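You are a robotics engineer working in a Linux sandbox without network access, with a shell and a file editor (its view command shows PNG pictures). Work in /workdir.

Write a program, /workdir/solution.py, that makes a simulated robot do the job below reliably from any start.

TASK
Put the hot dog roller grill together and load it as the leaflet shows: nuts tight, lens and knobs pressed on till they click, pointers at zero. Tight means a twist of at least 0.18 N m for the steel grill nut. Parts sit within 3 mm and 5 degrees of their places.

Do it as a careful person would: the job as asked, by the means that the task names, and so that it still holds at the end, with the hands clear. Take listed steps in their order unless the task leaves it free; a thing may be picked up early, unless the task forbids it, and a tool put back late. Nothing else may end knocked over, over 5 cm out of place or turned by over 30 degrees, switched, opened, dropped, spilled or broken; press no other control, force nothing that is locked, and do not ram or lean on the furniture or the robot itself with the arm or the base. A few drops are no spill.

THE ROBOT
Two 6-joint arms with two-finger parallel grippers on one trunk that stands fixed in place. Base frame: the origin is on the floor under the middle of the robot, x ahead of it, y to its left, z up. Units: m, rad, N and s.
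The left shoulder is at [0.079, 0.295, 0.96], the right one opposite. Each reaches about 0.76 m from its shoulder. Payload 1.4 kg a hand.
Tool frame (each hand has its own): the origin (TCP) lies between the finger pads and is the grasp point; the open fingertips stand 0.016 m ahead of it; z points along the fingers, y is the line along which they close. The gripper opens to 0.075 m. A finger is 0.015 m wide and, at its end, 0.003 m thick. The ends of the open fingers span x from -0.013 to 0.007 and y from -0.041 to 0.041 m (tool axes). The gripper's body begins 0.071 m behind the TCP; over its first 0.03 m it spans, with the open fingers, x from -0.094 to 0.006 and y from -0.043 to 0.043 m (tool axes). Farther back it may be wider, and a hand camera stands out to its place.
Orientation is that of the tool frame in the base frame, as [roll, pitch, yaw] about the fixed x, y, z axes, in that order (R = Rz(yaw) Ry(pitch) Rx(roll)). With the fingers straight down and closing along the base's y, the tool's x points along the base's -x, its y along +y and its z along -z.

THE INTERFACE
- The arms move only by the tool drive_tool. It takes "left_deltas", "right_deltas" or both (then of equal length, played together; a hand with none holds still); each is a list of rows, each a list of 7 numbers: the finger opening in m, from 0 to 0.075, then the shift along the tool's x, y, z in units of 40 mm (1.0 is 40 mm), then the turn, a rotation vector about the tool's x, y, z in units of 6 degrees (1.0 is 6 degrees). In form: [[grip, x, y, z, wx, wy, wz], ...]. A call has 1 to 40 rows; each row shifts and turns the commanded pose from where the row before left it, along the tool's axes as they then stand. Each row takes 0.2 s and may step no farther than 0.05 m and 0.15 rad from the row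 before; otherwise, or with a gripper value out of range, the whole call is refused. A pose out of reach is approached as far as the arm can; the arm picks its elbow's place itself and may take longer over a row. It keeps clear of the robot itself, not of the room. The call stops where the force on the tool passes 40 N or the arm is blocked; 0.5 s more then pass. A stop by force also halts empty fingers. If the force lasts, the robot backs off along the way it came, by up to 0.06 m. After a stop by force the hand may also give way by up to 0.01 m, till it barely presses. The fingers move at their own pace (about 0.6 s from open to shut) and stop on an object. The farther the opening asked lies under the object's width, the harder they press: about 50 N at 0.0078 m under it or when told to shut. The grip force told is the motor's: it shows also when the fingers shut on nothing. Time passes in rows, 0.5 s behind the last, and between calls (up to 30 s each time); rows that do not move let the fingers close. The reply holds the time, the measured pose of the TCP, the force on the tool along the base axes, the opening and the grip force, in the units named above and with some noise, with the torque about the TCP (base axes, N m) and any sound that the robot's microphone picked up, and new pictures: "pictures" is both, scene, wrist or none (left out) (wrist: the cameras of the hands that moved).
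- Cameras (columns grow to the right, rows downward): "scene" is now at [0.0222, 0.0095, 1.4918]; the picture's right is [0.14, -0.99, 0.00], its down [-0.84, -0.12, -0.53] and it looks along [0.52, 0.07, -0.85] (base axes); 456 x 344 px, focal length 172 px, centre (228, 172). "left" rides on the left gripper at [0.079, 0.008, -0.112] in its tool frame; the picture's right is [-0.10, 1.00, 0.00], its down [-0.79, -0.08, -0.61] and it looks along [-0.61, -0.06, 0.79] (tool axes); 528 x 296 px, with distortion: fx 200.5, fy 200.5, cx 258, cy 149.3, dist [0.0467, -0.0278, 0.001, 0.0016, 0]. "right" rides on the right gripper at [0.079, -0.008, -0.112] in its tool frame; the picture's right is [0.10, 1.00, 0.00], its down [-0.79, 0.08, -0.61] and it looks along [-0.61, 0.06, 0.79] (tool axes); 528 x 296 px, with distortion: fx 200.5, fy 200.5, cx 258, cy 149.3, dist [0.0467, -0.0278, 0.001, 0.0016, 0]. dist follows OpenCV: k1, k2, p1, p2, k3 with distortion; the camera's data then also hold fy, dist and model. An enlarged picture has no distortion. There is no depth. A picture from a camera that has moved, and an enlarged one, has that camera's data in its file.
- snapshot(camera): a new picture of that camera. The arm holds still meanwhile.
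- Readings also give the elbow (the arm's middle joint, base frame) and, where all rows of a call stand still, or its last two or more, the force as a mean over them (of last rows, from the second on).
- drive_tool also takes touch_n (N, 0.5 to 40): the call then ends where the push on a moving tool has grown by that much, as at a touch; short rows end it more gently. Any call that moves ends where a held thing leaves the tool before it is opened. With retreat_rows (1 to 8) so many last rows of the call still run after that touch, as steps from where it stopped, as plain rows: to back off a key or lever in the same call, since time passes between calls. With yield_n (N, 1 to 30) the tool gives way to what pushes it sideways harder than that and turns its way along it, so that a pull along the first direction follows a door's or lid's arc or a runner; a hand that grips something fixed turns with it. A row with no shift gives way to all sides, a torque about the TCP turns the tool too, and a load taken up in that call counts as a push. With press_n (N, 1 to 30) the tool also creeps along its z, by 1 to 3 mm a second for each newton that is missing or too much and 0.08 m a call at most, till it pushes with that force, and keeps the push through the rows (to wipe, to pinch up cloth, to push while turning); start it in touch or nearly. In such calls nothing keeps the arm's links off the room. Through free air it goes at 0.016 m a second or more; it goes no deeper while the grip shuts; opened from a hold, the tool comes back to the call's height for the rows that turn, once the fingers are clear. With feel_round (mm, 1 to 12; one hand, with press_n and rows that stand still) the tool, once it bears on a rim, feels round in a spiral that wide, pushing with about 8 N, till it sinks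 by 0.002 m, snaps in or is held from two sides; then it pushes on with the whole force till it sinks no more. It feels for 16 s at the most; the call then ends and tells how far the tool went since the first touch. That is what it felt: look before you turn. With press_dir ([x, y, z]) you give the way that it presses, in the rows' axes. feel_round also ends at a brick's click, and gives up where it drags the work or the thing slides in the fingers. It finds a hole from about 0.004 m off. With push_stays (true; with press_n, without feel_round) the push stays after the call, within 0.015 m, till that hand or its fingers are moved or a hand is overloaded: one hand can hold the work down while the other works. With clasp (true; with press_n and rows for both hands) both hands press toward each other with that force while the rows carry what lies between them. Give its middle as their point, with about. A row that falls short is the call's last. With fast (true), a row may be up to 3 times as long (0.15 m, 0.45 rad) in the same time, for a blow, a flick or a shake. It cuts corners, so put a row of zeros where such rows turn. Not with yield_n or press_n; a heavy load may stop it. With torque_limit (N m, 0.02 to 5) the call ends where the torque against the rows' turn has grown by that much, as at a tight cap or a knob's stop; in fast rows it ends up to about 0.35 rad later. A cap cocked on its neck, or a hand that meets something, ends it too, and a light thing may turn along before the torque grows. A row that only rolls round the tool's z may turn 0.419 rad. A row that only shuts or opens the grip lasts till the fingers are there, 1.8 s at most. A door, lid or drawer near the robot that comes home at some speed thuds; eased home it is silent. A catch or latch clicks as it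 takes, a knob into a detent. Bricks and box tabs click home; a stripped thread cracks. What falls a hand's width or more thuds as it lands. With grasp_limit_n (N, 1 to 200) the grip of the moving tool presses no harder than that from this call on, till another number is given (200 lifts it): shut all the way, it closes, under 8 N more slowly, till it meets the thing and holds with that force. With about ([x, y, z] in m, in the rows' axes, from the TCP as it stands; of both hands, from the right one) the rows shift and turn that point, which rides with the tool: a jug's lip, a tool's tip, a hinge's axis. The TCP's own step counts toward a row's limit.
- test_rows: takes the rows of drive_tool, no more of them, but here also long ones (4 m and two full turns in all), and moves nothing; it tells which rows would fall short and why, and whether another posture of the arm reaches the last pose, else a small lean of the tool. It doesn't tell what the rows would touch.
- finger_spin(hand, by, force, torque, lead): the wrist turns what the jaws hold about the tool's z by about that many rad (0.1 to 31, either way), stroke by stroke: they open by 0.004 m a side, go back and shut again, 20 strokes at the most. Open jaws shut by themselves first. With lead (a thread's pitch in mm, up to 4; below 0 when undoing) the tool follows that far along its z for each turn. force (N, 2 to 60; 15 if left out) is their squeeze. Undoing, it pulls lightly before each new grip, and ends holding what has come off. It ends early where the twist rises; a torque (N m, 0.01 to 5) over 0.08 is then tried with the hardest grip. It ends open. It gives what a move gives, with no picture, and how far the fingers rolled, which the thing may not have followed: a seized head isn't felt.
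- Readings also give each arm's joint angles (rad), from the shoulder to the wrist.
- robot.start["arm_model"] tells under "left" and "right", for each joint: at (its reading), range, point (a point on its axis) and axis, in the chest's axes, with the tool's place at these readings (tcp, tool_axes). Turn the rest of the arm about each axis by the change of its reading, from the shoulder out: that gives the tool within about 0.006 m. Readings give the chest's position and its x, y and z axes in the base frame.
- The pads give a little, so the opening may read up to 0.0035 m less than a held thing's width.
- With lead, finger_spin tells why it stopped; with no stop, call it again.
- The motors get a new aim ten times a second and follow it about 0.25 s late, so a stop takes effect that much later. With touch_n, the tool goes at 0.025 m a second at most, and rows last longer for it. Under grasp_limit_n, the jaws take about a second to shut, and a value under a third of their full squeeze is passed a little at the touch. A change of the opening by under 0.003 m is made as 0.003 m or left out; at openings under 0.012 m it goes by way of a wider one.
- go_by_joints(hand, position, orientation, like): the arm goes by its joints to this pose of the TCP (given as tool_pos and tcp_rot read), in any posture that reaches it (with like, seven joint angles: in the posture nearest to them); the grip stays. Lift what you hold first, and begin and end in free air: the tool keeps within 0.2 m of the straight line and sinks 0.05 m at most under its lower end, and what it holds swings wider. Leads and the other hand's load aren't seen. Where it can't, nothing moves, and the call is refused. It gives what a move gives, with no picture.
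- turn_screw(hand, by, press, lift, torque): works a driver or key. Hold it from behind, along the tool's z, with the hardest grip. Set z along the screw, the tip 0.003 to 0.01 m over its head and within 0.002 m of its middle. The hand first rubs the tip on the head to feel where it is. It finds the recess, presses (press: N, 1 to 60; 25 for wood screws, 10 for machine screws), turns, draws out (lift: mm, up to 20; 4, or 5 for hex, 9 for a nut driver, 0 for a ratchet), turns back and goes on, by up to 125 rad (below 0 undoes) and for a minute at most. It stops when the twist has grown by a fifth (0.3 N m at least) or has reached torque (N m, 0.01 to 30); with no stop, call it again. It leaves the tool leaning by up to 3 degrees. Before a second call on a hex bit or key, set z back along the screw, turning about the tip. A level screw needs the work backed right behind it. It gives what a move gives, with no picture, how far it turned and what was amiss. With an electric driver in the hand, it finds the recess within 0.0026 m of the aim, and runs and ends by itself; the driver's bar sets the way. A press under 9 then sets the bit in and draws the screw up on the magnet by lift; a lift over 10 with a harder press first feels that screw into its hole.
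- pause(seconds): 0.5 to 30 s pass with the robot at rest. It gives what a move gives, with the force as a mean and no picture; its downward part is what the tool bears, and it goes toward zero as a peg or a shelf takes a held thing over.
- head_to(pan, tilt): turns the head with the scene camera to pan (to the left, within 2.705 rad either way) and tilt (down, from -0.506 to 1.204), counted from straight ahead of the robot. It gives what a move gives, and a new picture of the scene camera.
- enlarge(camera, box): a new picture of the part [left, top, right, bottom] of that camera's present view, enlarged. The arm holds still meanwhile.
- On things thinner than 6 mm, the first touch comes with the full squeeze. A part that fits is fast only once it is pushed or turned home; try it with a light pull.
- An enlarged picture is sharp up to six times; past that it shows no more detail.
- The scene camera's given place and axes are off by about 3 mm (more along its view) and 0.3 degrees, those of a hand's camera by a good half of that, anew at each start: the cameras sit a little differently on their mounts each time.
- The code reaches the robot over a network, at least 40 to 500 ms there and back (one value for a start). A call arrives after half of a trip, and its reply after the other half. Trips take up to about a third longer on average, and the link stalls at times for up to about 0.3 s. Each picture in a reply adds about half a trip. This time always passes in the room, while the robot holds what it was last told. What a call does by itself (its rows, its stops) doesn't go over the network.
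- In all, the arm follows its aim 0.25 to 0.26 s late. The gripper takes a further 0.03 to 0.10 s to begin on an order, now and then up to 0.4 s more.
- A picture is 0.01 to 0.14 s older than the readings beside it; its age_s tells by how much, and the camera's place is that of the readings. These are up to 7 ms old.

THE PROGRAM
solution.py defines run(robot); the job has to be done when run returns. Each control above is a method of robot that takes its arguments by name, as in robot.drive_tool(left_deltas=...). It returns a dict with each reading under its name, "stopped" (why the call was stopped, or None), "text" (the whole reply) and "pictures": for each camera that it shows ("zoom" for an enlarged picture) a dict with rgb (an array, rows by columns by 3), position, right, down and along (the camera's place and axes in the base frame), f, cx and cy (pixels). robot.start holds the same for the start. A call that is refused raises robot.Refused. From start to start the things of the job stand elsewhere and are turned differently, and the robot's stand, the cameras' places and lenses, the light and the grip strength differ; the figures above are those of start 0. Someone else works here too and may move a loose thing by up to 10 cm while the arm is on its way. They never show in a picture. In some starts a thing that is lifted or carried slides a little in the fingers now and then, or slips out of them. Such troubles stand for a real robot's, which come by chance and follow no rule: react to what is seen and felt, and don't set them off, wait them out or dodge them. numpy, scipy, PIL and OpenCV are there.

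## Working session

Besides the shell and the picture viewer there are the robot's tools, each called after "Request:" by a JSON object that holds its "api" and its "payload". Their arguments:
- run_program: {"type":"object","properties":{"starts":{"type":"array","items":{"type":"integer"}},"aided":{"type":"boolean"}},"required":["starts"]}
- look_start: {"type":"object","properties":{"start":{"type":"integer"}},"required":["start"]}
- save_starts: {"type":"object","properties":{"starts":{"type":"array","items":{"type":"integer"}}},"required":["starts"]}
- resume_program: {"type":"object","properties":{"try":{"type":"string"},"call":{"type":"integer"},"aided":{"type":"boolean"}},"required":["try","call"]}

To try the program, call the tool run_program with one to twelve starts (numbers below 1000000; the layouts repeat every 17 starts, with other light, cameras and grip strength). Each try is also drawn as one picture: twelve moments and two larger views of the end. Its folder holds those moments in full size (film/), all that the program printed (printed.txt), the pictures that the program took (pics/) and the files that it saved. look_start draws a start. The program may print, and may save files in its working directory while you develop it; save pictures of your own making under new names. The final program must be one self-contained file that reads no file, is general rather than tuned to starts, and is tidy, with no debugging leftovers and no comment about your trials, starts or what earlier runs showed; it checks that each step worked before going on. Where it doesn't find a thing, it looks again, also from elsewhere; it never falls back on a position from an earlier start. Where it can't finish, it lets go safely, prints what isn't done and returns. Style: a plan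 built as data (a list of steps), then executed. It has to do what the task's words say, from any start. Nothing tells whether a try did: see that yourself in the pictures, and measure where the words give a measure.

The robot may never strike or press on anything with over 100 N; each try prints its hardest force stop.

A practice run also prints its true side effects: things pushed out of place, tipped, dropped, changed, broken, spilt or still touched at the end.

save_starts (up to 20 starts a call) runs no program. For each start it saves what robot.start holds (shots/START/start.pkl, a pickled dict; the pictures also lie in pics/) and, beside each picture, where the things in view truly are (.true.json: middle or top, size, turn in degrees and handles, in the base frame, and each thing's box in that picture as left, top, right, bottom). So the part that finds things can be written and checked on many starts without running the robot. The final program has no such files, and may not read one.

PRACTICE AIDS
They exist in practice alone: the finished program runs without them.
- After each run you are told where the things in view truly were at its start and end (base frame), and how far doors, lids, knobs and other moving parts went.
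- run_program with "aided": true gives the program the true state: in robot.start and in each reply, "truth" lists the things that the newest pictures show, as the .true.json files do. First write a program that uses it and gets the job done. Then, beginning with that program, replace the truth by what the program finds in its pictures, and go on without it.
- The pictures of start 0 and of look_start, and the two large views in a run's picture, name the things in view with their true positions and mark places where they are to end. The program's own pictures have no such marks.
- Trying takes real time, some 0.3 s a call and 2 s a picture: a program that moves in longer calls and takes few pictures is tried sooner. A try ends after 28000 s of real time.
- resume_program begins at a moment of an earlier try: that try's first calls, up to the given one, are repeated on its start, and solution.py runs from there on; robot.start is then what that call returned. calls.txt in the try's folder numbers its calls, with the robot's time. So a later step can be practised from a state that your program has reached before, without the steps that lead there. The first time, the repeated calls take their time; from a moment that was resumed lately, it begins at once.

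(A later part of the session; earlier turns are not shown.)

Request:
{"api": "run_program", "payload": {"starts": [6,2,7]}}

```text
start 6: the program crashed; ended at 2873 s after 1208 calls; force stops 0; side effects: griller cover0 is still touched; griller nut0 is still touched; picture: runs/017_start6/film.png
truly, at the start (base frame, m): roller grill middle [0.57, 0.015, 0.795], turned -90.0 degrees; black drip pan middle [0.722, -0.308, 0.748], turned 22.0 degrees; grill roller middle [0.512, 0.448, 0.76], turned -7.0 degrees; grill roller middle [0.505, 0.399, 0.76], turned -7.0 degrees; grill roller middle [0.499, 0.349, 0.76], turned -7.0 degrees; grill roller middle [0.493, 0.3, 0.76], turned -7.0 degrees; grill roller middle [0.486, 0.249, 0.76], turned -7.0 degrees; axle cover middle [0.788, 0.315, 0.746], turned -7.0 degrees; axle cover middle [0.68, 0.339, 0.746], turned 178.0 degrees; splash guard middle [0.501, -0.391, 0.782], turned 3.0 degrees; smoked wiener middle [0.468, -0.174, 0.756], turned 0.0 degrees; smoked wiener middle [0.468, -0.224, 0.756], turned 0.0 degrees; smoked wiener middle [0.468, -0.277, 0.756], turned 0.0 degrees; smoked wiener middle [0.468, -0.324, 0.756], turned 0.0 degrees; steel grill nut middle [0.445, 0.182, 0.749], turned -116.0 degrees; grill knob middle [0.36, 0.032, 0.751], turned 139.0 degrees
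truly, at the end (base frame, m): roller grill middle [0.569, 0.015, 0.795], turned -90.0 degrees; black drip pan middle [0.597, 0.012, 0.793], turned 90.0 degrees; grill roller middle [0.536, 0.014, 0.816], turned -90.0 degrees; grill roller middle [0.655, 0.015, 0.816], turned -90.0 degrees; grill roller middle [0.567, 0.014, 0.816], turned -90.0 degrees; grill roller middle [0.596, 0.014, 0.816], turned -90.0 degrees; grill roller middle [0.626, 0.015, 0.816], turned -90.0 degrees; axle cover middle [0.597, -0.098, 0.831], turned -90.0 degrees; axle cover middle [0.595, 0.127, 0.831], turned 90.0 degrees; splash guard middle [0.501, -0.391, 0.782], turned 3.0 degrees; smoked wiener middle [0.468, -0.174, 0.756], turned 0.0 degrees; smoked wiener middle [0.468, -0.224, 0.756], turned 0.0 degrees; smoked wiener middle [0.468, -0.277, 0.756], turned 0.0 degrees; smoked wiener middle [0.468, -0.324, 0.756], turned 0.0 degrees; steel grill nut middle [0.596, -0.097, 0.846], turned 173.0 degrees; grill knob middle [0.36, 0.032, 0.751], turned 139.0 degrees
nd): the held thing left the tool; the commanded pose is now the measured one
right nut: stopped in row 22 (right hand): the held thing left the tool; the commanded pose is now the measured one
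Traceback (most recent call last):
  File "solution.py", line 1804, in persist
    return action(*arguments)
  File "solution.py", line 1747, in tighten
    arm.follow(tools[1:] @ inv(tools[0]) @ arm.tool(), push=-2 * EZ)
    ~~~~~~~~~~^^^^^^^^^^^^^^^^^^^^^^^^^^^^^^^^^^^^^^^^^^^^^^^^^^^^^^
  File "solution.py", line 1950, in follow
    r=_follow(self,poses,*a,**k); log(N(),'  fo',self.side[0],len(poses),'miss',F(r*U),'F',F(self.force),'M',F(self.moment,2),f'w {self.width*1e3:.1f} f {self.squeeze:.0f}'); return r
  File "solution.py", line 1030, in follow
    self.drive(np.array([self.aim_for(T, push, twist) for T in poses]), **options)
    ~~~~~~~~~~^^^^^^^^^^^^^^^^^^^^^^^^^^^^^^^^^^^^^^^^^^^^^^^^^^^^^^^^^^^^^^^^^^^^
  File "solution.py", line 985, in drive
    raise Trouble(self.reply["stopped"])
<run_path>.Trouble: stopped in row 22 (right hand): the held thing left the tool; the commanded pose is now the measured one

During handling of the above exception, another exception occurred:

Traceback (most recent call last):
  File "solution.py", line 1961, in run
    say([sum(t.kind is k for t in sc.things) for k in KINDS]); go(job,make_plan())
                                                               ~~^^^^^^^^^^^^^^^^^
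  File "solution.py", line 1955, in go
    r=carry_out(job,step)
  File "solution.py", line 1841, in carry_out
    return job.persist(step.name, step.fasten, job, thing, home)
           ~~~~~~~~~~~^^^^^^^^^^^^^^^^^^^^^^^^^^^^^^^^^^^^^^^^^^
  File "solution.py", line 1807, in persist
    self.recover()
    ~~~~~~~~~~~~^^
  File "solution.py", line 1932, in g
    r=f(self,*a,**k)
  File "solution.py", line 1790, in recover
    arm.relax()
    ~~~~~~~~~^^
  File "solution.py", line 1052, in relax
    self.drive(nudged(self.aim, np.outer((0.3, 0.6, 0.85, 1), way)))
    ~~~~~~~~~~^^^^^^^^^^^^^^^^^^^^^^^^^^^^^^^^^^^^^^^^^^^^^^^^^^^^^^
  File "solution.py", line 985, in drive
    raise Trouble(self.reply["stopped"])
<run_path>.Trouble: stopped in row 1 (right hand): the held thing left the tool; the commanded pose is now the measured one

start 2: the program crashed; ended at 448 s after 237 calls; force stops 0; side effects: none; picture: runs/017_start2/film.png
truly, at the start (base frame, m): roller grill middle [0.463, 0.343, 0.795], turned -45.0 degrees; black drip pan middle [0.789, 0.213, 0.748], turned 81.0 degrees; grill roller middle [0.139, 0.581, 0.76], turned 45.0 degrees; grill roller middle [0.175, 0.546, 0.76], turned 45.0 degrees; grill roller middle [0.21, 0.511, 0.76], turned 45.0 degrees; grill roller middle [0.246, 0.476, 0.76], turned 45.0 degrees; grill roller middle [0.282, 0.44, 0.76], turned 45.0 degrees; axle cover middle [0.354, 0.762, 0.746], turned 179.0 degrees; axle cover middle [0.43, 0.644, 0.746], turned 125.0 degrees; splash guard middle [0.671, -0.024, 0.782], turned 42.0 degrees; smoked wiener middle [0.513, 0.123, 0.756], turned 43.0 degrees; smoked wiener middle [0.547, 0.086, 0.756], turned 43.0 degrees; smoked wiener middle [0.583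, 0.047, 0.756], turned 43.0 degrees; smoked wiener middle [0.615, 0.012, 0.756], turned 43.0 degrees; steel grill nut middle [0.258, 0.313, 0.749], turned 66.0 degrees; grill knob middle [0.287, 0.26, 0.751], turned 93.0 degrees
truly, at the end (base frame, m): roller grill middle [0.463, 0.343, 0.795], turned -45.0 degrees; black drip pan middle [0.478, 0.363, 0.793], turned -45.0 degrees; grill roller middle [0.139, 0.581, 0.76], turned 45.0 degrees; grill roller middle [0.482, 0.362, 0.816], turned -45.0 degrees; grill roller middle [0.21, 0.511, 0.76], turned 45.0 degrees; grill roller middle [0.503, 0.383, 0.816], turned -45.0 degrees; grill roller middle [0.525, 0.404, 0.816], turned -45.0 degrees; axle cover middle [0.354, 0.762, 0.746], turned 179.0 degrees; axle cover middle [0.43, 0.644, 0.746], turned 125.0 degrees; splash guard middle [0.671, -0.024, 0.782], turned 42.0 degrees; smoked wiener middle [0.514, 0.123, 0.756], turned 42.0 degrees; smoked wiener middle [0.547, 0.086, 0.756], turned 43.0 degrees; smoked wiener middle [0.583, 0.047, 0.756], turned 43.0 degrees; smoked wiener middle [0.615, 0.012, 0.756], turned 43.0 degrees; steel grill nut middle [0.258, 0.313, 0.749], turned 66.0 degrees; grill knob middle [0.287, 0.26, 0.751], turned 93.0 degrees
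[1, 4, 2, 5, 2, 2, 1, 1]
roller 4: the fingers missed the roller
roller 4: the fingers missed the roller
roller 4: the fingers missed the roller
roller 4: the fingers missed the roller
roller 4: the fingers missed the roller
roller 4: the fingers missed the roller
Traceback (most recent call last):
  File "solution.py", line 1961, in run
    say([sum(t.kind is k for t in sc.things) for k in KINDS]); go(job,make_plan())
                                                               ~~^^^^^^^^^^^^^^^^^
  File "solution.py", line 1955, in go
    r=carry_out(job,step)
  File "solution.py", line 1839, in carry_out
    thing = job.persist(step.name, job.put, step.kind, home, step.drop * MM)
  File "solution.py", line 1808, in persist
    raise Trouble("it went wrong too often")
<run_path>.Trouble: it went wrong too often

start 7: the program crashed; ended at 710 s after 572 calls; force stops 0; side effects: griller roller2 is still touched; picture: runs/017_start7/film.png
truly, at the start (base frame, m): roller grill middle [0.57, 0.015, 0.795], turned -90.0 degrees; black drip pan middle [0.678, -0.287, 0.748], turned -165.0 degrees; grill roller middle [0.477, 0.396, 0.76], turned -1.0 degrees; grill roller middle [0.476, 0.346, 0.76], turned -1.0 degrees; grill roller middle [0.475, 0.296, 0.76], turned -1.0 degrees; grill roller middle [0.475, 0.246, 0.76], turned -1.0 degrees; grill roller middle [0.474, 0.194, 0.76], turned -1.0 degrees; axle cover middle [0.635, 0.252, 0.746], turned 9.0 degrees; axle cover middle [0.744, 0.392, 0.746], turned -163.0 degrees; splash guard middle [0.454, -0.39, 0.782], turned 4.0 degrees; smoked wiener middle [0.445, -0.169, 0.756], turned 0.0 degrees; smoked wiener middle [0.445, -0.219, 0.756], turned 0.0 degrees; smoked wiener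 middle [0.445, -0.272, 0.756], turned 0.0 degrees; smoked wiener middle [0.445, -0.319, 0.756], turned 0.0 degrees; steel grill nut middle [0.409, 0.143, 0.749], turned -99.0 degrees; grill knob middle [0.402, 0.078, 0.751], turned 98.0 degrees
truly, at the end (base frame, m): roller grill middle [0.569, 0.015, 0.795], turned -90.0 degrees; black drip pan middle [0.58, -0.019, 0.829], turned -85.0 degrees; grill roller middle [0.657, 0.014, 0.816], turned -90.0 degrees; grill roller middle [0.476, 0.346, 0.76], turned -1.0 degrees; grill roller middle [0.587, 0.015, 0.869], turned -99.0 degrees; grill roller middle [0.474, 0.246, 0.76], turned -1.0 degrees; grill roller middle [0.474, 0.194, 0.76], turned -1.0 degrees; axle cover middle [0.635, 0.252, 0.746], turned 9.0 degrees; axle cover middle [0.744, 0.392, 0.746], turned -163.0 degrees; splash guard middle [0.454, -0.39, 0.782], turned 4.0 degrees; smoked wiener middle [0.445, -0.169, 0.756], turned 0.0 degrees; smoked wiener middle [0.445, -0.219, 0.756], turned 0.0 degrees; smoked wiener middle [0.445, -0.272, 0.756], turned 0.0 degrees; smoked wiener middle [0.445, -0.319, 0.756], turned 0.0 degrees; steel grill nut middle [0.409, 0.143, 0.749], turned -99.0 degrees; grill knob middle [0.402, 0.078, 0.751], turned 98.0 degrees
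[1, 4, 2, 5, 2, 2, 1, 1]
drip pan: the drip pan doesn't go into its place
drip pan: the drip pan doesn't go into its place
roller 2: stopped in row 5 (left hand): the arm was blocked; the commanded pose is now the measured one
roller 2: stopped in row 5 (left hand): the arm was blocked; the commanded pose is now the measured one
roller 2: stopped in row 5 (left hand): the arm was blocked; the commanded pose is now the measured one
roller 2: stopped in row 4 (left hand): the arm was blocked; the commanded pose is now the measured one
roller 2: the roller doesn't go into its place
roller 2: the roller doesn't go into its place
Traceback (most recent call last):
  File "solution.py", line 1961, in run
    say([sum(t.kind is k for t in sc.things) for k in KINDS]); go(job,make_plan())
                                                               ~~^^^^^^^^^^^^^^^^^
  File "solution.py", line 1955, in go
    r=carry_out(job,step)
  File "solution.py", line 1839, in carry_out
    thing = job.persist(step.name, job.put, step.kind, home, step.drop * MM)
  File "solution.py", line 1808, in persist
    raise Trouble("it went wrong too often")
<run_path>.Trouble: it went wrong too often
```

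```bash
cd /workdir; awk '/STEP roller 1/{exit} {print}' runs/017_start7/trace.txt | cut -c1-210 | sed -n '8,110p'
```

```text
#18 SEE r grill ok share 0.67 n 831 off [0.0 -0.1 -0.2 0.0 -0.0 0.1] sd [0.18 0.14 0.18 0.08 0.08 0.05] tool [-0.0 0.3 0.3 -0.0 0.0 -0.1] 0.7s
#19  swing r q [27 22 105 11 85 53] miss [0.3 -1.9 0.8 0.3 -0.3 -0.5] t 32
#20 SEE r grill ok share 0.64 n 745 off [-1.2 3.3 2.2 0.2 -0.5 0.5] sd [0.15 0.10 0.12 0.07 0.08 0.06] tool [2.1 -1.8 -1.2 -0.1 0.5 -0.4] 0.6s
#21  swing r q [38 38 69 46 90 -58] miss [-1.1 0.6 -1.9 -0.3 0.3 0.3] t 38
#22 SEE r grill ok share 0.71 n 576 off [0.4 -1.2 0.4 0.1 -0.1 -0.1] sd [0.11 0.22 0.20 0.09 0.08 0.05] tool [-0.2 1.3 -0.3 -0.0 -0.0 0.1] 0.6s
#22 >> pick drip pan right cost 5.1 hold [6 -64 23] tilt 40 lean 0 [107.7 -302.7 0.0] yaw 14.8
#23  swing r q [6 55 68 15 83 -9] miss [2.3 0.1 -0.7 0.2 -0.3 -0.0] t 43
#24 SEE r pan ok share 0.74 n 248 off [6.4 -6.3 -4.0 -0.2 0.1 0.2] sd [0.86 0.20 0.22 0.18 0.16 0.12] tool [0.4 1.7 4.0 0.2 -0.1 0.2] 0.3s
#25   mv r way [9 -7 -30] miss [1.0 -1.6 -1.8 -0.1 -0.1 0.1] lead [0 0 0] F [-1.0 -0.3 -0.2] M [0.01 0.03 0.01] w 21.9
#26   mv r way [1 -2 -22] miss [-1.8 -0.3 -3.6 -0.2 0.4 0.0] lead [1 -1 -1] F [0.6 0.0 0.8] M [0.03 -0.01 -0.01] w 21.9
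#27   mv r way [-2 -0 -4] miss [-1.2 0.1 -1.4 0.1 0.4 -0.0] lead [-1 -1 -4] F [-1.1 0.0 1.2] M [0.05 0.00 0.03] w 21.9
#28   mv r way [-1 0 -1] miss [-0.7 -0.3 -0.6 -0.0 0.2 -0.2] lead [-1 -1 -5] F [-3.7 0.0 1.7] M [-0.01 -0.03 -0.05] w 21.9
#29  jaws r 0.0 -> 2.1 f 57 moved [1.0 -0.2 1.2 -0.0 -0.2 -0.1] F [3.2 -0.1 0.3]
#30   mv r way [-0 0 35] miss [0.9 -0.1 5.1 0.0 -0.4 -0.0] lead [0 0 0] F [2.5 0.0 -1.9] M [0.11 -0.02 -0.01] w 2.1
#31 SEE r pan ok share 0.55 n 332 off [-4.3 -0.1 0.1 -0.3 -0.1 0.4] sd [0.20 0.11 0.14 0.13 0.07 0.12] tool [-0.1 0.2 0.0 0.0 0.0 -0.1] 0.4s
#32  swing r q [24 56 42 86 110 82] miss [-14.0 30.5 -56.3 -16.2 -11.5 -27.9] t 58
#33 SEE r pan ok share 0.64 n 184 off [0.1 -0.3 -0.7 0.0 0.0 -0.0] sd [0.16 0.36 0.31 0.15 0.13 0.09] tool [-0.0 0.0 0.0 0.0 -0.0 -0.0] 0.3s
#33 SEE r grill ok share 0.70 n 359 off [-6.0 -3.7 -1.9 -0.3 0.8 -0.2] sd [0.36 0.29 0.52 0.18 0.13 0.10] tool [4.2 2.4 0.1 0.2 -0.9 0.1] 0.3s
#34   mv r way [164 147 -31] miss [160.3 97.3 8.3 -24.7 -9.5 -31.8] lead [0 0 0] F [-0.3 -0.8 -1.0] M [-0.02 -0.03 -0.06] w 2.1
#35   mv r way [160 97 2] miss [171.7 93.3 29.8 -18.9 -6.9 -36.1] lead [128 78 7] F [1.7 0.5 7.1] M [-0.33 -0.27 -0.08] w 2.1
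#36   mv r way [172 93 30] miss [172.4 93.9 30.0 -18.6 -7.3 -36.2] lead [137 86 15] F [-0.5 -2.6 2.3] M [-0.15 -0.23 -0.01] w 2.1
#37   mv r way [172 94 30] miss [172.2 93.6 29.6 -18.7 -7.2 -36.1] lead [145 95 23] F [0.4 -1.9 3.1] M [-0.19 -0.27 -0.04] w 2.1
#38 SEE r pan ok share 0.56 n 183 off [0.2 -0.3 -0.2 -0.2 -0.2 0.0] sd [0.22 0.33 0.32 0.16 0.13 0.09] tool [-0.0 0.0 0.0 0.0 -0.0 -0.0] 0.3s
#38 SEE r grill ok share 0.68 n 385 off [-1.1 2.2 -0.1 0.4 0.2 -0.0] sd [0.40 0.24 0.29 0.11 0.11 0.08] tool [0.8 -1.7 0.4 -0.3 -0.1 -0.0] 0.3s
#39   mv r way [171 96 27] miss [173.9 95.1 26.6 -18.5 -7.5 -36.0] lead [153 103 32] F [-0.9 -3.6 1.1] M [-0.17 -0.28 -0.03] w 2.1
#40   mv r way [174 95 27] miss [174.9 94.4 25.9 -18.8 -7.5 -35.8] lead [162 111 40] F [0.0 -3.1 1.4] M [-0.15 -0.25 -0.02] w 2.1
#41   mv r way [175 94 26] miss [177.6 92.8 23.6 -19.7 -8.1 -36.1] lead [170 120 49] F [3.7 -0.9 0.6] M [-0.18 -0.16 -0.06] w 2.1
#42   mv r way [178 93 24] miss [179.1 92.6 23.2 -19.8 -8.4 -36.0] lead [179 128 57] F [-1.6 -2.8 0.9] M [-0.11 -0.22 0.01] w 2.1
#43   mv r way [179 93 23] miss [181.0 89.7 20.7 -20.4 -8.6 -36.2] lead [187 137 65] F [-0.6 -2.0 -1.2] M [-0.10 -0.21 -0.02] w 2.1
#44   mv r way [181 90 21] miss [182.4 88.2 18.9 -21.0 -8.6 -36.2] lead [195 145 74] F [-0.4 -2.3 -0.3] M [-0.12 -0.18 -0.03] w 2.1
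#45   mv r way [182 88 9] miss [183.0 86.4 7.6 -21.2 -8.5 -36.3] lead [204 153 82] F [3.3 0.0 -0.4] M [0.06 -0.09 -0.01] w 2.1 push [0.0 0.0 0.0]
#46   mv r way [183 86 -7] miss [184.2 86.3 -6.5 -21.2 -8.0 -36.6] lead [204 153 82] F [1.0 -2.4 1.1] M [-0.17 -0.19 -0.01] w 2.1 push [-0.0 -0.0 -0.0]
#47   mv r way [184 86 -7] miss [184.8 86.1 -6.6 -21.2 -8.2 -36.6] lead [204 153 82] F [0.7 -0.8 1.6] M [-0.16 -0.25 -0.03] w 2.1 push [-0.0 -0.0 -1.2]
#48   mv r way [185 86 -7] miss [185.7 85.9 -6.4 -20.9 -8.2 -36.8] lead [204 153 82] F [-0.4 -2.8 0.7] M [-0.09 -0.21 -0.05] w 2.1 push [-0.0 -0.0 -2.4]
#49   mv r way [186 86 -7] miss [185.8 85.8 -6.7 -20.7 -8.0 -37.0] lead [204 153 82] F [0.6 -2.2 4.4] M [-0.29 -0.31 -0.05] w 2.1 push [-0.0 -0.0 -3.6]
#50   mv r way [186 86 -7] miss [186.7 85.7 -6.0 -20.2 -8.0 -37.2] lead [204 153 82] F [-0.3 -2.2 3.7] M [-0.25 -0.34 -0.06] w 2.1 push [-0.0 -0.0 -4.8]
#50 << lower False [-152.4 -116.2 69.8] yaw 127.4
#51   mv r way [187 86 39] miss [187.4 73.3 27.9 -24.5 -8.4 -37.0] lead [204 153 82] F [-2.4 -1.5 -2.7] M [0.00 -0.09 -0.02] w 2.1
#52 SEE r pan ok share 0.55 n 184 off [-0.1 0.1 0.2 -0.1 -0.1 0.0] sd [0.21 0.29 0.35 0.15 0.13 0.07] tool [0.0 0.0 0.0 0.0 -0.0 -0.0] 0.3s
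#52 SEE r grill ok share 0.71 n 339 off [-0.6 -0.1 0.1 -0.1 0.0 0.0] sd [0.45 0.28 0.37 0.11 0.11 0.09] tool [0.5 0.0 -0.2 0.1 -0.0 -0.0] 0.3s
#53   mv r way [187 73 17] miss [186.7 73.2 19.2 -24.4 -8.2 -37.2] lead [204 153 82] F [-1.7 -2.1 -0.8] M [-0.01 -0.10 -0.03] w 2.1
#54   mv r way [187 73 13] miss [172.8 84.9 19.8 -24.5 4.4 -2.4] lead [353 212 98] F [-0.6 -0.9 0.9] M [-0.10 -0.05 -0.02] w 2.1
#55   mv r way [173 85 20] miss [175.8 86.6 21.3 -23.8 3.2 -2.0] lead [362 220 106] F [-0.1 -0.5 -1.5] M [-0.04 -0.09 0.01] w 2.1
#56   mv r way [176 87 21] miss [176.8 87.4 21.1 -23.7 2.9 -2.0] lead [370 229 114] F [-0.2 -0.2 -2.1] M [0.02 -0.10 0.02] w 2.1
#57 SEE r pan ok share 0.62 n 185 off [-0.0 0.6 0.5 -0.1 -0.0 -0.0] sd [0.10 0.32 0.31 0.14 0.13 0.08] tool [0.0 0.0 0.0 0.0 -0.0 -0.0] 0.3s
#57 SEE r grill ok share 0.70 n 384 off [-0.5 -2.6 -0.4 -0.3 0.1 -0.2] sd [0.24 0.36 0.39 0.14 0.10 0.10] tool [0.6 1.7 -0.2 0.3 -0.1 0.2] 0.3s
#58   mv r way [176 85 19] miss [176.5 84.9 15.4 -23.6 2.4 -2.1] lead [378 237 123] F [-2.4 -1.2 -1.5] M [-0.01 -0.15 0.02] w 2.1
#59   mv r way [177 85 15] miss [176.2 85.2 15.3 -23.6 2.4 -2.1] lead [387 246 131] F [-1.1 -0.6 -1.2] M [-0.01 -0.12 0.02] w 2.1
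#60   mv r way [176 85 15] miss [178.3 86.3 14.2 -23.1 1.6 -1.9] lead [395 254 140] F [-1.7 0.1 -2.1] M [-0.02 -0.13 0.01] w 2.1
#61   mv r way [178 86 14] miss [179.4 88.0 11.9 -22.7 1.0 -1.6] lead [404 262 148] F [-3.6 -2.3 -2.8] M [0.01 -0.12 -0.01] w 2.1
#62   mv r way [179 88 12] miss [180.5 88.9 9.6 -22.4 0.3 -1.5] lead [412 271 156] F [-2.1 -2.2 -1.8] M [-0.01 -0.11 -0.01] w 2.1
#63   mv r way [180 89 10] miss [181.8 90.5 7.8 -21.8 -0.2 -1.3] lead [420 279 163] F [-1.8 -1.5 -2.1] M [-0.02 -0.10 0.07] w 2.1
#64   mv r way [182 90 -2] miss [181.7 91.8 -1.3 -21.4 -0.1 -1.5] lead [429 288 168] F [-0.3 0.2 -0.4] M [-0.02 -0.11 0.01] w 2.1 push [0.0 0.0 0.0]
#65   mv r way [182 92 -7] miss [182.8 92.2 -5.2 -21.4 -0.2 -1.4] lead [429 288 168] F [0.6 -0.1 -1.1] M [0.02 -0.07 -0.04] w 2.1 push [-0.0 -0.0 -0.0]
#66   mv r way [183 92 -7] miss [183.5 95.7 -2.1 -20.6 -0.3 -1.4] lead [429 288 168] F [-0.5 0.0 -1.7] M [-0.01 -0.09 0.03] w 2.1 push [-0.0 -0.0 -1.2]
#67   mv r way [183 96 -7] miss [183.4 95.8 -6.4 -20.6 -0.2 -1.5] lead [429 288 168] F [-0.1 0.1 -1.8] M [-0.03 -0.08 -0.01] w 2.1 push [-0.0 -0.0 -1.2]
#68   mv r way [183 96 -7] miss [182.6 98.6 -3.2 -20.0 0.1 -1.5] lead [429 288 168] F [2.0 2.4 -1.0] M [0.00 -0.11 0.04] w 2.1 push [-0.0 -0.0 -2.4]
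#69   mv r way [183 99 -7] miss [183.5 99.4 -4.3 -19.9 -0.0 -1.5] lead [429 288 168] F [1.5 -0.2 -1.4] M [-0.02 -0.09 -0.02] w 2.1 push [-0.0 -0.0 -2.4]
#70   mv r way [183 99 -7] miss [183.0 102.3 -3.6 -19.4 0.5 -1.7] lead [429 288 168] F [1.5 -0.2 -1.1] M [-0.02 -0.09 -0.02] w 2.1 push [-0.0 -0.0 -3.6]
#71   mv r way [183 102 -7] miss [183.3 103.5 -5.7 -19.4 0.5 -1.5] lead [429 288 168] F [0.9 0.8 -0.7] M [0.00 -0.11 -0.02] w 2.1 push [-0.0 -0.0 -3.6]
#72   mv r way [183 103 -7] miss [183.8 106.8 -5.1 -19.0 0.8 -1.5] lead [429 288 168] F [-0.9 -0.2 -1.6] M [-0.04 -0.10 -0.01] w 2.1 push [-0.0 -0.0 -4.8]
#72 << lower False [-157.5 -99.3 58.9] yaw 91.7
#73   mv r way [184 107 48] miss [181.0 96.9 24.7 -20.9 -0.2 -1.0] lead [429 288 168] F [-0.5 -1.1 -0.7] M [-0.02 -0.12 0.02] w 2.1
#74 SEE r pan ok share 0.60 n 184 off [0.0 -0.1 -0.3 -0.0 -0.0 -0.0] sd [0.10 0.34 0.29 0.15 0.13 0.08] tool [0.0 0.0 0.0 0.0 -0.0 -0.0] 0.3s
#74 SEE r grill ok share 0.71 n 397 off [-1.1 -1.5 -0.8 -0.2 0.2 -0.0] sd [0.23 0.35 0.41 0.15 0.09 0.10] tool [0.8 0.9 0.1 0.2 -0.2 0.0] 0.3s
#75   mv r way [180 96 14] miss [179.5 95.8 14.3 -21.3 0.2 -1.0] lead [429 288 168] F [0.3 -0.7 -1.4] M [-0.01 -0.08 0.02] w 2.1
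#76   mv r way [180 96 8] miss [176.2 110.4 33.6 -17.0 1.2 -1.8] lead [572 364 180] F [-0.8 0.6 -2.3] M [0.00 -0.09 0.02] w 2.1
#77   mv r way [176 110 34] miss [177.9 111.4 33.8 -16.9 0.9 -1.7] lead [581 373 188] F [-0.4 0.0 -1.7] M [0.00 -0.11 -0.03] w 2.1
#78   mv r way [178 111 34] miss [179.3 113.6 32.3 -16.1 0.4 -1.7] lead [589 381 197] F [1.4 0.3 -2.8] M [0.01 -0.09 0.01] w 2.1
#79 SEE r pan ok share 0.59 n 186 off [0.0 0.1 0.0 0.1 -0.0 -0.0] sd [0.10 0.35 0.27 0.14 0.12 0.08] tool [0.0 0.0 0.0 0.0 -0.0 -0.0] 0.3s
#79 SEE r grill ok share 0.70 n 388 off [0.0 -1.4 0.6 -0.1 -0.0 -0.1] sd [0.20 0.29 0.31 0.12 0.09 0.09] tool [0.1 1.0 -0.8 0.1 -0.0 0.1] 0.3s
#80   mv r way [179 112 31] miss [179.3 112.4 31.3 -16.4 0.2 -1.8] lead [598 389 205] F [0.0 -0.9 -1.3] M [0.00 -0.09 0.03] w 2.1
#81   mv r way [179 112 31] miss [181.1 113.6 28.7 -16.0 -0.4 -1.6] lead [606 398 214] F [-0.2 0.2 -2.1] M [0.02 -0.12 0.02] w 2.1
#82   mv r way [181 114 29] miss [181.8 114.5 25.9 -15.6 -1.0 -1.6] lead [614 406 222] F [-0.2 0.0 -2.6] M [0.04 -0.12 0.02] w 2.1
#83   mv r way [182 114 26] miss [182.4 114.8 23.7 -15.4 -1.3 -1.6] lead [623 415 230] F [-1.4 -0.9 -1.5] M [-0.04 -0.11 0.04] w 2.1
#84   mv r way [182 115 24] miss [183.9 115.6 21.3 -15.1 -1.8 -1.4] lead [631 423 239] F [-1.5 -1.2 -0.9] M [0.00 -0.10 -0.01] w 2.1
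#85   mv r way [184 116 21] miss [185.6 116.7 19.1 -14.9 -2.3 -1.3] lead [640 431 247] F [-0.7 -0.9 -2.4] M [0.00 -0.11 0.01] w 2.1
#86   mv r way [186 117 9] miss [185.9 117.3 9.4 -14.9 -2.3 -1.3] lead [648 440 256] F [1.0 1.3 -2.1] M [0.03 -0.06 0.01] w 2.1 push [0.0 0.0 0.0]
#87   mv r way [186 117 -7] miss [186.4 119.7 -3.6 -14.4 -2.4 -1.2] lead [648 440 256] F [-0.1 0.4 -0.7] M [0.02 -0.08 -0.01] w 2.1 push [-0.0 -0.0 -0.0]
#88   mv r way [186 120 -7] miss [186.3 120.0 -7.0 -14.4 -2.4 -1.2] lead [648 440 256] F [-0.5 -0.3 -0.8] M [0.01 -0.08 0.04] w 2.1 push [-0.0 -0.0 -0.0]
#89   mv r way [186 120 -7] miss [185.8 122.9 -2.9 -13.8 -2.0 -1.4] lead [648 440 256] F [2.3 2.7 -1.4] M [-0.04 -0.09 -0.01] w 2.1 push [-0.0 -0.0 -1.2]
#90   mv r way [186 123 -7] miss [186.0 123.2 -6.4 -13.7 -2.1 -1.3] lead [648 440 256] F [-0.1 -0.3 -0.9] M [0.03 -0.10 0.00] w 2.1 push [-0.0 -0.0 -1.2]
#91   mv r way [186 123 -7] miss [184.9 125.3 -4.7 -13.2 -1.8 -1.4] lead [648 440 256] F [0.8 0.0 -2.1] M [0.00 -0.06 -0.02] w 2.1 push [-0.0 -0.0 -2.4]
#92   mv r way [185 125 -7] miss [186.1 128.7 -2.6 -12.8 -1.8 -1.3] lead [648 440 256] F [0.8 0.1 -2.1] M [-0.01 -0.10 0.02] w 2.1 push [-0.0 -0.0 -3.6]
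#93   mv r way [186 129 -7] miss [185.1 130.6 -5.8 -12.3 -1.4 -1.6] lead [648 440 256] F [0.9 0.8 -1.4] M [-0.01 -0.07 0.02] w 2.1 push [-0.0 -0.0 -3.6]
#94   mv r way [185 131 -7] miss [185.5 132.0 -4.3 -12.3 -1.3 -1.5] lead [648 440 256] F [-0.8 -0.6 -1.8] M [0.00 -0.08 -0.01] w 2.1 push [-0.0 -0.0 -4.8]
#94 << lower False [-160.3 -127.6 51.7] yaw 91.3
#95   mv r way [185 132 57] miss [184.3 120.5 29.1 -15.0 -2.6 -0.6] lead [648 440 256] F [-3.0 -1.8 -1.8] M [0.00 -0.11 0.02] w 2.1
#96 SEE r pan ok share 0.55 n 186 off [0.0 -0.2 -0.0 -0.1 -0.0 -0.0] sd [0.10 0.37 0.26 0.15 0.11 0.08] tool [0.0 0.0 0.0 0.0 -0.0 -0.0] 0.3s
#96 SEE r grill ok share 0.70 n 367 off [-1.3 -1.4 -1.2 -0.2 0.2 -0.0] sd [0.20 0.29 0.36 0.14 0.09 0.10] tool [1.0 0.9 0.4 0.2 -0.2 0.0] 0.3s
#97   mv r way [183 120 18] miss [183.2 119.4 18.9 -14.9 -2.4 -0.8] lead [648 440 256] F [-1.0 -0.5 -2.2] M [-0.03 -0.05 0.00] w 2.1
#98   mv r way [183 119 13] miss [183.1 119.4 13.0 -14.9 -2.4 -0.8] lead [795 535 271] F [-0.4 -1.4 -1.8] M [-0.01 -0.08 0.00] w 2.1
#99   mv r way [183 119 13] miss [183.2 119.5 12.8 -14.9 -2.4 -0.8] lead [803 544 279] F [-0.8 -0.8 -1.5] M [0.00 -0.11 0.05] w 2.1
#100   mv r way [183 120 13] miss [185.8 121.0 10.7 -14.4 -3.3 -0.7] lead [811 552 287] F [-3.4 -1.7 -1.8] M [0.02 -0.11 0.02] w 2.1
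#101 SEE r pan ok share 0.60 n 186 off [0.0 -0.1 -0.0 -0.1 -0.0 -0.0] sd [0.10 0.37 0.26 0.14 0.11 0.08] tool [0.0 0.0 0.0 0.0 -0.0 -0.0] 0.3s
#101 SEE r grill ok share 0.71 n 366 off [-1.3 -0.2 -1.1 -0.1 0.2 0.1] sd [0.19 0.25 0.31 0.12 0.08 0.09] tool [0.8 0.1 0.6 0.1 -0.2 -0.1] 0.3s
#102   mv r way [185 121 8] miss [186.1 121.6 6.1 -14.2 -3.4 -0.7] lead [820 561 295] F [-3.5 -1.8 -3.0] M [0.02 -0.09 -0.01] w 2.1
#103   mv r way [186 122 6] miss [188.9 123.0 8.4 -13.9 -4.0 -0.5] lead [828 569 299] F [-3.5 -2.1 -3.7] M [0.00 -0.12 0.00] w 2.1
#104   mv r way [189 123 8] miss [189.1 124.1 7.6 -13.6 -4.0 -0.6] lead [837 577 305] F [0.7 -0.4 -1.6] M [0.00 -0.08 -0.01] w 2.1
#105   mv r way [189 124 8] miss [191.0 125.7 6.8 -13.3 -4.3 -0.6] lead [845 586 310] F [-1.8 -1.2 -1.4] M [0.01 -0.12 0.03] w 2.1
#106   mv r way [191 126 7] miss [191.2 125.7 6.7 -13.3 -4.3 -0.6] lead [853 594 315] F [0.1 -0.5 -1.8] M [-0.04 -0.11 0.01] w 2.1
#107   mv r way [191 126 7] miss [192.6 126.7 5.1 -13.2 -4.4 -0.6] lead [862 603 320] F [2.4 2.6 -1.4] M [0.00 -0.10 0.02] w 2.1
#108   mv r way [193 127 -5] miss [192.7 128.5 -4.7 -12.7 -4.3 -0.6] lead [870 611 323] F [2.4 1.1 -2.0] M [0.00 -0.09 0.01] w 2.1 push [0.0 0.0 0.0]
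```

```bash
cd /workdir && grep -E "STEP|>>|<<|STOPPED" runs/017_start2/trace.txt | cut -c1-200; awk '/STEP roller 4/{p=1} p{print}' runs/017_start2/trace.txt | cut -c1-200 | head -24
```

```text
#15 == STEP drip pan t 15 cpu 17
#23 >> pull drip pan left cost 12.6 tilt 40 push 0 [136.0 -322.3 0.3] yaw 36.8 way [-72 31 0] to [100.2 -291.4 0.4] yaw 14.6
#37 << find_again drip pan True [137.8 -324.7 0.4] yaw 36.7
#37 << pull [137.8 -324.7 0.4] yaw 36.7
#37 >> pull drip pan left cost 19.1 tilt 50 push 0 [137.8 -324.7 0.4] yaw 36.7 way [-57 9 0] to [103.4 -305.5 0.3] yaw 23.5
#50 << find_again drip pan True [108.8 -304.8 0.1] yaw 25.8
#50 << pull [108.8 -304.8 0.1] yaw 25.8
#50 >> pull drip pan left cost 6.5 tilt 30 push 0 [108.8 -304.8 0.1] yaw 25.8 way [-58 5 0] to [70.7 -281.0 0.3] yaw 16.4
#63 << find_again drip pan True [77.7 -284.0 0.2] yaw 17.9
#63 << pull [77.7 -284.0 0.2] yaw 17.9
#63 >> pick drip pan left cost 9.8 hold [34 -64 24] tilt 25 lean 16 [77.7 -284.0 0.2] yaw 17.9
#87 << lower False [29.0 -0.8 48.9] yaw 90.0
#105 << lower True [24.4 1.5 44.0] yaw 89.9
#109 << check drip pan share 0.73 n 157 off [0.6 -1.5 -0.3 -0.1 -0.5 0.1] sd [0.77 0.91 0.48 0.36 0.29 0.19]
#109 == STEP roller 1 t 222 cpu 49
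#109 >> pick roller left cost 2.4 hold [-24 0 9] tilt 0 lean 0 [-59.3 196.4 19.9] yaw 0.4
#127 << lower True [86.2 -0.9 77.4] yaw -90.0
#131 << check roller share 0.66 n 133 off [-0.4 -0.5 -0.1 -0.4 -0.3 -0.2] sd [0.29 0.17 0.75 1.10 1.11 0.15]
#131 == STEP roller 2 t 256 cpu 51
#131 >> pick roller left cost 3.0 hold [-24 0 9] tilt 0 lean 0 [-59.6 248.1 19.9] yaw 0.5
#150 << lower True [56.6 -0.6 76.8] yaw -90.0
#154 << check roller share 0.59 n 129 off [-0.3 0.3 -0.4 -0.4 -0.4 -0.2] sd [0.25 0.22 0.81 1.11 1.13 0.14]
#154 == STEP roller 3 t 292 cpu 53
#154 >> pick roller left cost 3.1 hold [-24 0 9] tilt 0 lean 0 [-60.1 348.2 19.8] yaw 0.5
#173 << lower True [26.4 0.4 76.0] yaw -90.1
#177 << check roller share 0.43 n 136 off [-0.1 -0.3 -0.4 -0.1 -0.1 -0.1] sd [0.34 0.23 1.10 1.15 1.16 0.17]
#177 == STEP roller 4 t 327 cpu 55
#177 >> pick roller left cost 3.2 hold [-27 0 10] tilt 15 lean 0 [-226.5 -248.6 19.9] yaw 89.9
#182 >> recover 
#186 << find_again roller True [-226.4 -99.6 19.9] yaw 90.1
#186 >> pick roller left cost 3.3 hold [-34 0 10] tilt 10 lean 6 [-226.4 -99.6 19.9] yaw 90.1
#191 >> recover 
#195 << find_again roller True [-226.4 -213.7 19.9] yaw 89.9
#195 >> pick roller left cost 3.0 hold [-26 0 10] tilt 10 lean 0 [-226.4 -213.7 19.9] yaw 89.9
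#202 >> recover 
#206 << find_again roller False [-220.4 -214.1 19.9] yaw 89.8
#206 >> pick roller left cost 3.1 hold [-26 0 10] tilt 10 lean 0 [-220.4 -214.1 19.9] yaw 89.8
#212 >> recover 
#216 << find_again roller False [-220.2 -213.8 19.9] yaw 89.7
#216 >> pick roller left cost 3.2 hold [-26 0 10] tilt 10 lean 6 [-220.2 -213.8 19.9] yaw 89.7
#221 >> recover 
#225 << find_again roller True [-226.4 -202.0 19.9] yaw 89.9
#225 >> pick roller left cost 2.9 hold [-26 0 10] tilt 10 lean 0 [-226.4 -202.0 19.9] yaw 89.9
#233 >> recover 
#237 << find_again roller False [-221.9 -201.8 19.9] yaw 89.6
#177 == STEP roller 4 t 327 cpu 55
#177 >> pick roller left cost 3.2 hold [-27 0 10] tilt 15 lean 0 [-226.5 -248.6 19.9] yaw 89.9
#178  swing l q [33 55 61 54 89 -12] miss [-0.3 -2.2 -1.1 -0.3 0.2 -0.0] t 332
#179 SEE l roller ok share 0.51 n 142 off [4.9 4.6 -0.2 0.1 -0.1 -0.1] sd [0.54 0.57 0.95 0.38 0.37 0.11] tool [-0.9 -1.0 0.2 -0.1 0.1 -0.1] 0.3s
#180   mv l way [4 1 -26] miss [-2.0 0.5 -3.4 0.0 0.7 -0.0] lead [0 0 0] F [1.4 -0.9 0.2] M [-0.03 -0.01 0.03] w 36.0
#181   mv l way [-2 1 -23] miss [-1.0 -0.0 -0.5 -0.1 0.5 0.1] lead [-1 0 -2] F [0.7 -1.3 -1.6] M [0.06 0.01 -0.01] w 36.0
#182  jaws l 0.0 -> 0.0 f 40 moved [-1.0 0.7 -1.7 0.2 0.3 0.1] F [-0.9 0.1 0.8]
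#182 >> recover 
#184   mv l way [-0 -0 30] miss [0.9 -1.2 5.2 -0.5 -0.5 -0.0] lead [0 0 0] F [-0.8 1.3 0.5] M [0.02 -0.04 -0.01] w 0.0
#185  swing l q [-57 -17 114 79 90 -0] miss [-2.5 -3.0 1.3 -0.2 0.3 0.1] t 345
#186 << find_again roller True [-226.4 -99.6 19.9] yaw 90.1
#186 >> pick roller left cost 3.3 hold [-34 0 10] tilt 10 lean 6 [-226.4 -99.6 19.9] yaw 90.1
#187  swing l q [32 26 112 35 95 -14] miss [0.1 -1.4 0.0 0.3 -0.1 -0.1] t 352
#188 SEE l roller ok share 0.34 n 152 off [2.7 3.9 -0.2 0.1 -0.0 -0.5] sd [0.55 0.53 0.91 0.38 0.37 0.13] tool [-0.1 -0.6 0.2 -0.1 0.0 -0.0] 0.3s
#189   mv l way [4 4 -25] miss [-0.5 1.6 -1.4 0.5 0.3 -0.2] lead [0 0 0] F [0.3 -0.4 -0.1] M [-0.01 0.01 0.05] w 36.0
#190   mv l way [1 3 -21] miss [-0.7 -0.1 -0.4 0.1 0.1 0.2] lead [-0 1 -1] F [-0.6 0.4 0.7] M [0.00 0.03 0.00] w 36.0
#191  jaws l 0.0 -> 0.0 f 40 moved [-0.4 0.4 -0.5 0.2 0.2 0.0] F [0.0 -0.1 0.7]
#191 >> recover 
#193   mv l way [-2 -2 30] miss [-1.1 -2.1 2.6 -0.0 -0.1 -0.2] lead [0 0 0] F [-0.5 0.2 -0.1] M [0.00 0.01 -0.03] w 0.0
#194  swing l q [-57 -17 115 79 90 -0] miss [-1.9 -1.3 3.5 0.2 -0.2 0.4] t 364
#195 << find_again roller True [-226.4 -213.7 19.9] yaw 89.9
#195 >> pick roller left cost 3.0 hold [-26 0 10] tilt 10 lean 0 [-226.4 -213.7 19.9] yaw 89.9
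#196  swing l q [33 52 67 56 89 -13] miss [-2.6 -3.0 -2.3 0.2 0.3 -0.4] t 371
#197 SEE l roller ok share 0.42 n 143 off [5.6 4.7 0.2 0.1 -0.1 -0.0] sd [0.46 0.49 1.11 0.39 0.39 0.13] tool [-0.9 -0.7 -0.2 -0.1 0.1 -0.1] 0.2s
```

```bash
cd /workdir && grep -E "STEP|>>|<<|STOPPED|HEARD|FAIL" runs/017_start6/trace.txt | cut -c1-190
```

```text
#14 == STEP drip pan t 6 cpu 14
#22 >> pick drip pan right cost 6.0 hold [36 -64 23] tilt 40 lean 0 [151.5 -323.4 0.2] yaw 21.2
#46 << lower True [27.7 0.0 44.0] yaw -90.0
#50 << check drip pan share 0.68 n 126 off [-0.1 0.7 0.3 0.2 -0.3 -0.2] sd [0.17 1.16 0.33 0.21 0.39 0.19]
#50 == STEP roller 1 t 92 cpu 21
#59 >> pick roller left cost 5.1 hold [-29 0 10] tilt 25 lean 0 [-65.2 384.3 20.1] yaw 172.8
#84 << lower True [85.2 0.8 75.8] yaw -89.9
#88 << check roller share 0.90 n 117 off [-0.9 1.1 0.7 0.2 0.0 0.3] sd [0.26 0.46 0.37 0.21 1.50 0.17]
#88 == STEP roller 2 t 161 cpu 25
#88 >> pick roller left cost 4.8 hold [-27 0 10] tilt 15 lean 0 [-84.2 233.9 20.0] yaw 172.7
#106 << lower True [55.8 -1.1 76.1] yaw -90.2
#110 << check roller share 0.85 n 123 off [-0.6 0.6 0.9 0.3 0.0 0.3] sd [0.32 0.41 0.47 0.27 1.50 0.21]
#110 == STEP roller 3 t 199 cpu 27
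#110 >> pick roller left cost 4.6 hold [-26 0 10] tilt 10 lean 0 [-77.9 284.9 20.0] yaw 172.7
#130 << lower True [26.5 -1.0 75.6] yaw -89.8
#134 << check roller share 0.84 n 120 off [-0.2 0.6 0.7 -0.2 -0.0 0.0] sd [0.37 0.40 0.53 0.32 1.50 0.25]
#134 == STEP roller 4 t 239 cpu 30
#134 >> pick roller left cost 4.3 hold [-28 0 10] tilt 20 lean 0 [-71.4 334.6 20.0] yaw 172.7
#153 << lower True [-4.3 -0.2 76.2] yaw -90.2
#157 << check roller share 0.85 n 118 off [0.1 0.6 0.3 -0.1 -0.0 -0.0] sd [0.16 0.45 0.49 0.30 1.50 0.12]
#157 == STEP roller 5 t 277 cpu 32
#157 >> pick roller left cost 3.7 hold [-28 0 10] tilt 20 lean 0 [-58.6 434.1 20.1] yaw 172.8
#180 << lower True [-33.6 -0.0 76.3] yaw -89.9
#184 << check roller share 0.79 n 107 off [0.2 -0.4 -0.7 -0.6 -0.0 0.1] sd [0.15 0.48 0.54 0.32 1.50 0.14]
#184 == STEP left axle cover t 319 cpu 33
#184 >> pull axle cover left cost 0.5 tilt 35 push 0 [109.0 324.5 0.3] yaw 88.0 way [-58 2 -0] to [89.8 328.4 0.3] yaw 60.1
#197 << find_again axle cover True [83.7 329.4 0.3] yaw 65.8
#197 << pull [83.7 329.4 0.3] yaw 65.8
#197 >> pick axle cover left cost 11.9 hold [-49 0 21] tilt 30 lean 0 [83.7 329.4 0.3] yaw 65.8
#220 << lower True [26.4 112.5 86.2] yaw 0.2
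#224 << check axle cover share 0.67 n 144 off [-0.7 0.4 -0.8 -0.0 0.2 0.1] sd [0.52 0.15 0.33 0.52 0.16 0.12]
#224 == STEP right axle cover t 398 cpu 43
#224 >> pull axle cover left cost 38.6 tilt 60 push 4 [217.3 300.4 0.5] yaw 82.8 way [-48 14 0] to [180.0 310.7 0.5] yaw 58.3
#238 << find_again axle cover True [189.8 306.9 0.5] yaw 65.3
#238 << pull [189.8 306.9 0.5] yaw 65.3
#238 >> pull axle cover left cost 5.5 tilt 45 push 4 [189.8 306.9 0.5] yaw 65.3 way [-68 18 0] to [133.5 316.5 0.5] yaw 34.0
#252 << find_again axle cover True [188.1 306.8 0.4] yaw 65.2
#252 << pull [188.1 306.8 0.4] yaw 65.2
#252 >> pull axle cover left cost 5.4 tilt 45 push 4 [188.1 306.8 0.4] yaw 65.2 way [-68 18 0] to [131.8 316.4 0.5] yaw 33.9
#266 << find_again axle cover True [186.7 306.7 0.5] yaw 65.1
#266 << pull [186.7 306.7 0.5] yaw 65.1
#266 >> pull axle cover left cost 5.3 tilt 40 push 4 [186.7 306.7 0.5] yaw 65.1 way [-67 21 0] to [145.1 305.7 0.5] yaw 28.4
#279 << find_again axle cover True [138.7 314.1 0.4] yaw 44.9
#279 << pull [138.7 314.1 0.4] yaw 44.9
#279 >> pick axle cover left cost 12.3 hold [-76 0 20] tilt 45 lean 0 [138.7 314.1 0.4] yaw 44.9
#302 << lower True [26.2 -110.6 85.3] yaw 0.6
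#306 << check axle cover share 0.72 n 120 off [0.8 -0.1 -0.4 -0.2 -0.0 -0.9] sd [0.53 0.12 0.20 0.34 0.11 0.11]
#306 == STEP left nut t 581 cpu 62
#306 >> pick nut left cost 2.5 hold [-8 0 23] tilt 35 lean 0 [-163.9 -116.4 -0.3] yaw -0.2
#330 << lower True [26.5 111.5 102.5] yaw -10.4
#334 << check nut share 0.63 n 122 off [0.1 0.0 -0.6 0.1 -0.1 0.0] sd [0.33 0.16 0.19 0.43 0.30 2.00]
#485 STOPPED stopped in row 22 (left hand): the held thing left the tool; the commanded pose is now the measured one
#485 >> recover 
#612 STOPPED stopped in row 20 (left hand): the held thing left the tool; the commanded pose is now the measured one
#612 >> recover 
#621 STOPPED stopped in row 22 (left hand): the held thing left the tool; the commanded pose is now the measured one
#621 >> recover 
#819 == STEP right nut t 1898 cpu 71
#819 >> pick nut right cost 3.1 hold [-9 0 23] tilt 40 lean 0 [-125.1 167.8 -0.1] yaw -0.2
#838 << lower True [27.3 -111.7 103.0] yaw 9.9
#842 << check nut share 0.59 n 119 off [0.0 -0.2 -0.1 0.1 -0.0 -0.0] sd [0.34 0.14 0.19 0.41 0.31 2.00]
#1017 STOPPED stopped in row 17 (right hand): the held thing left the tool; the commanded pose is now the measured one
#1017 >> recover 
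#1074 STOPPED stopped in row 21 (right hand): the held thing left the tool; the commanded pose is now the measured one
#1074 >> recover 
#1131 STOPPED stopped in row 4 (right hand): the held thing left the tool; the commanded pose is now the measured one
#1131 >> recover 
#1207 STOPPED stopped in row 22 (right hand): the held thing left the tool; the commanded pose is now the measured one
#1207 >> recover 
#1208 STOPPED stopped in row 1 (right hand): the held thing left the tool; the commanded pose is now the measured one
```

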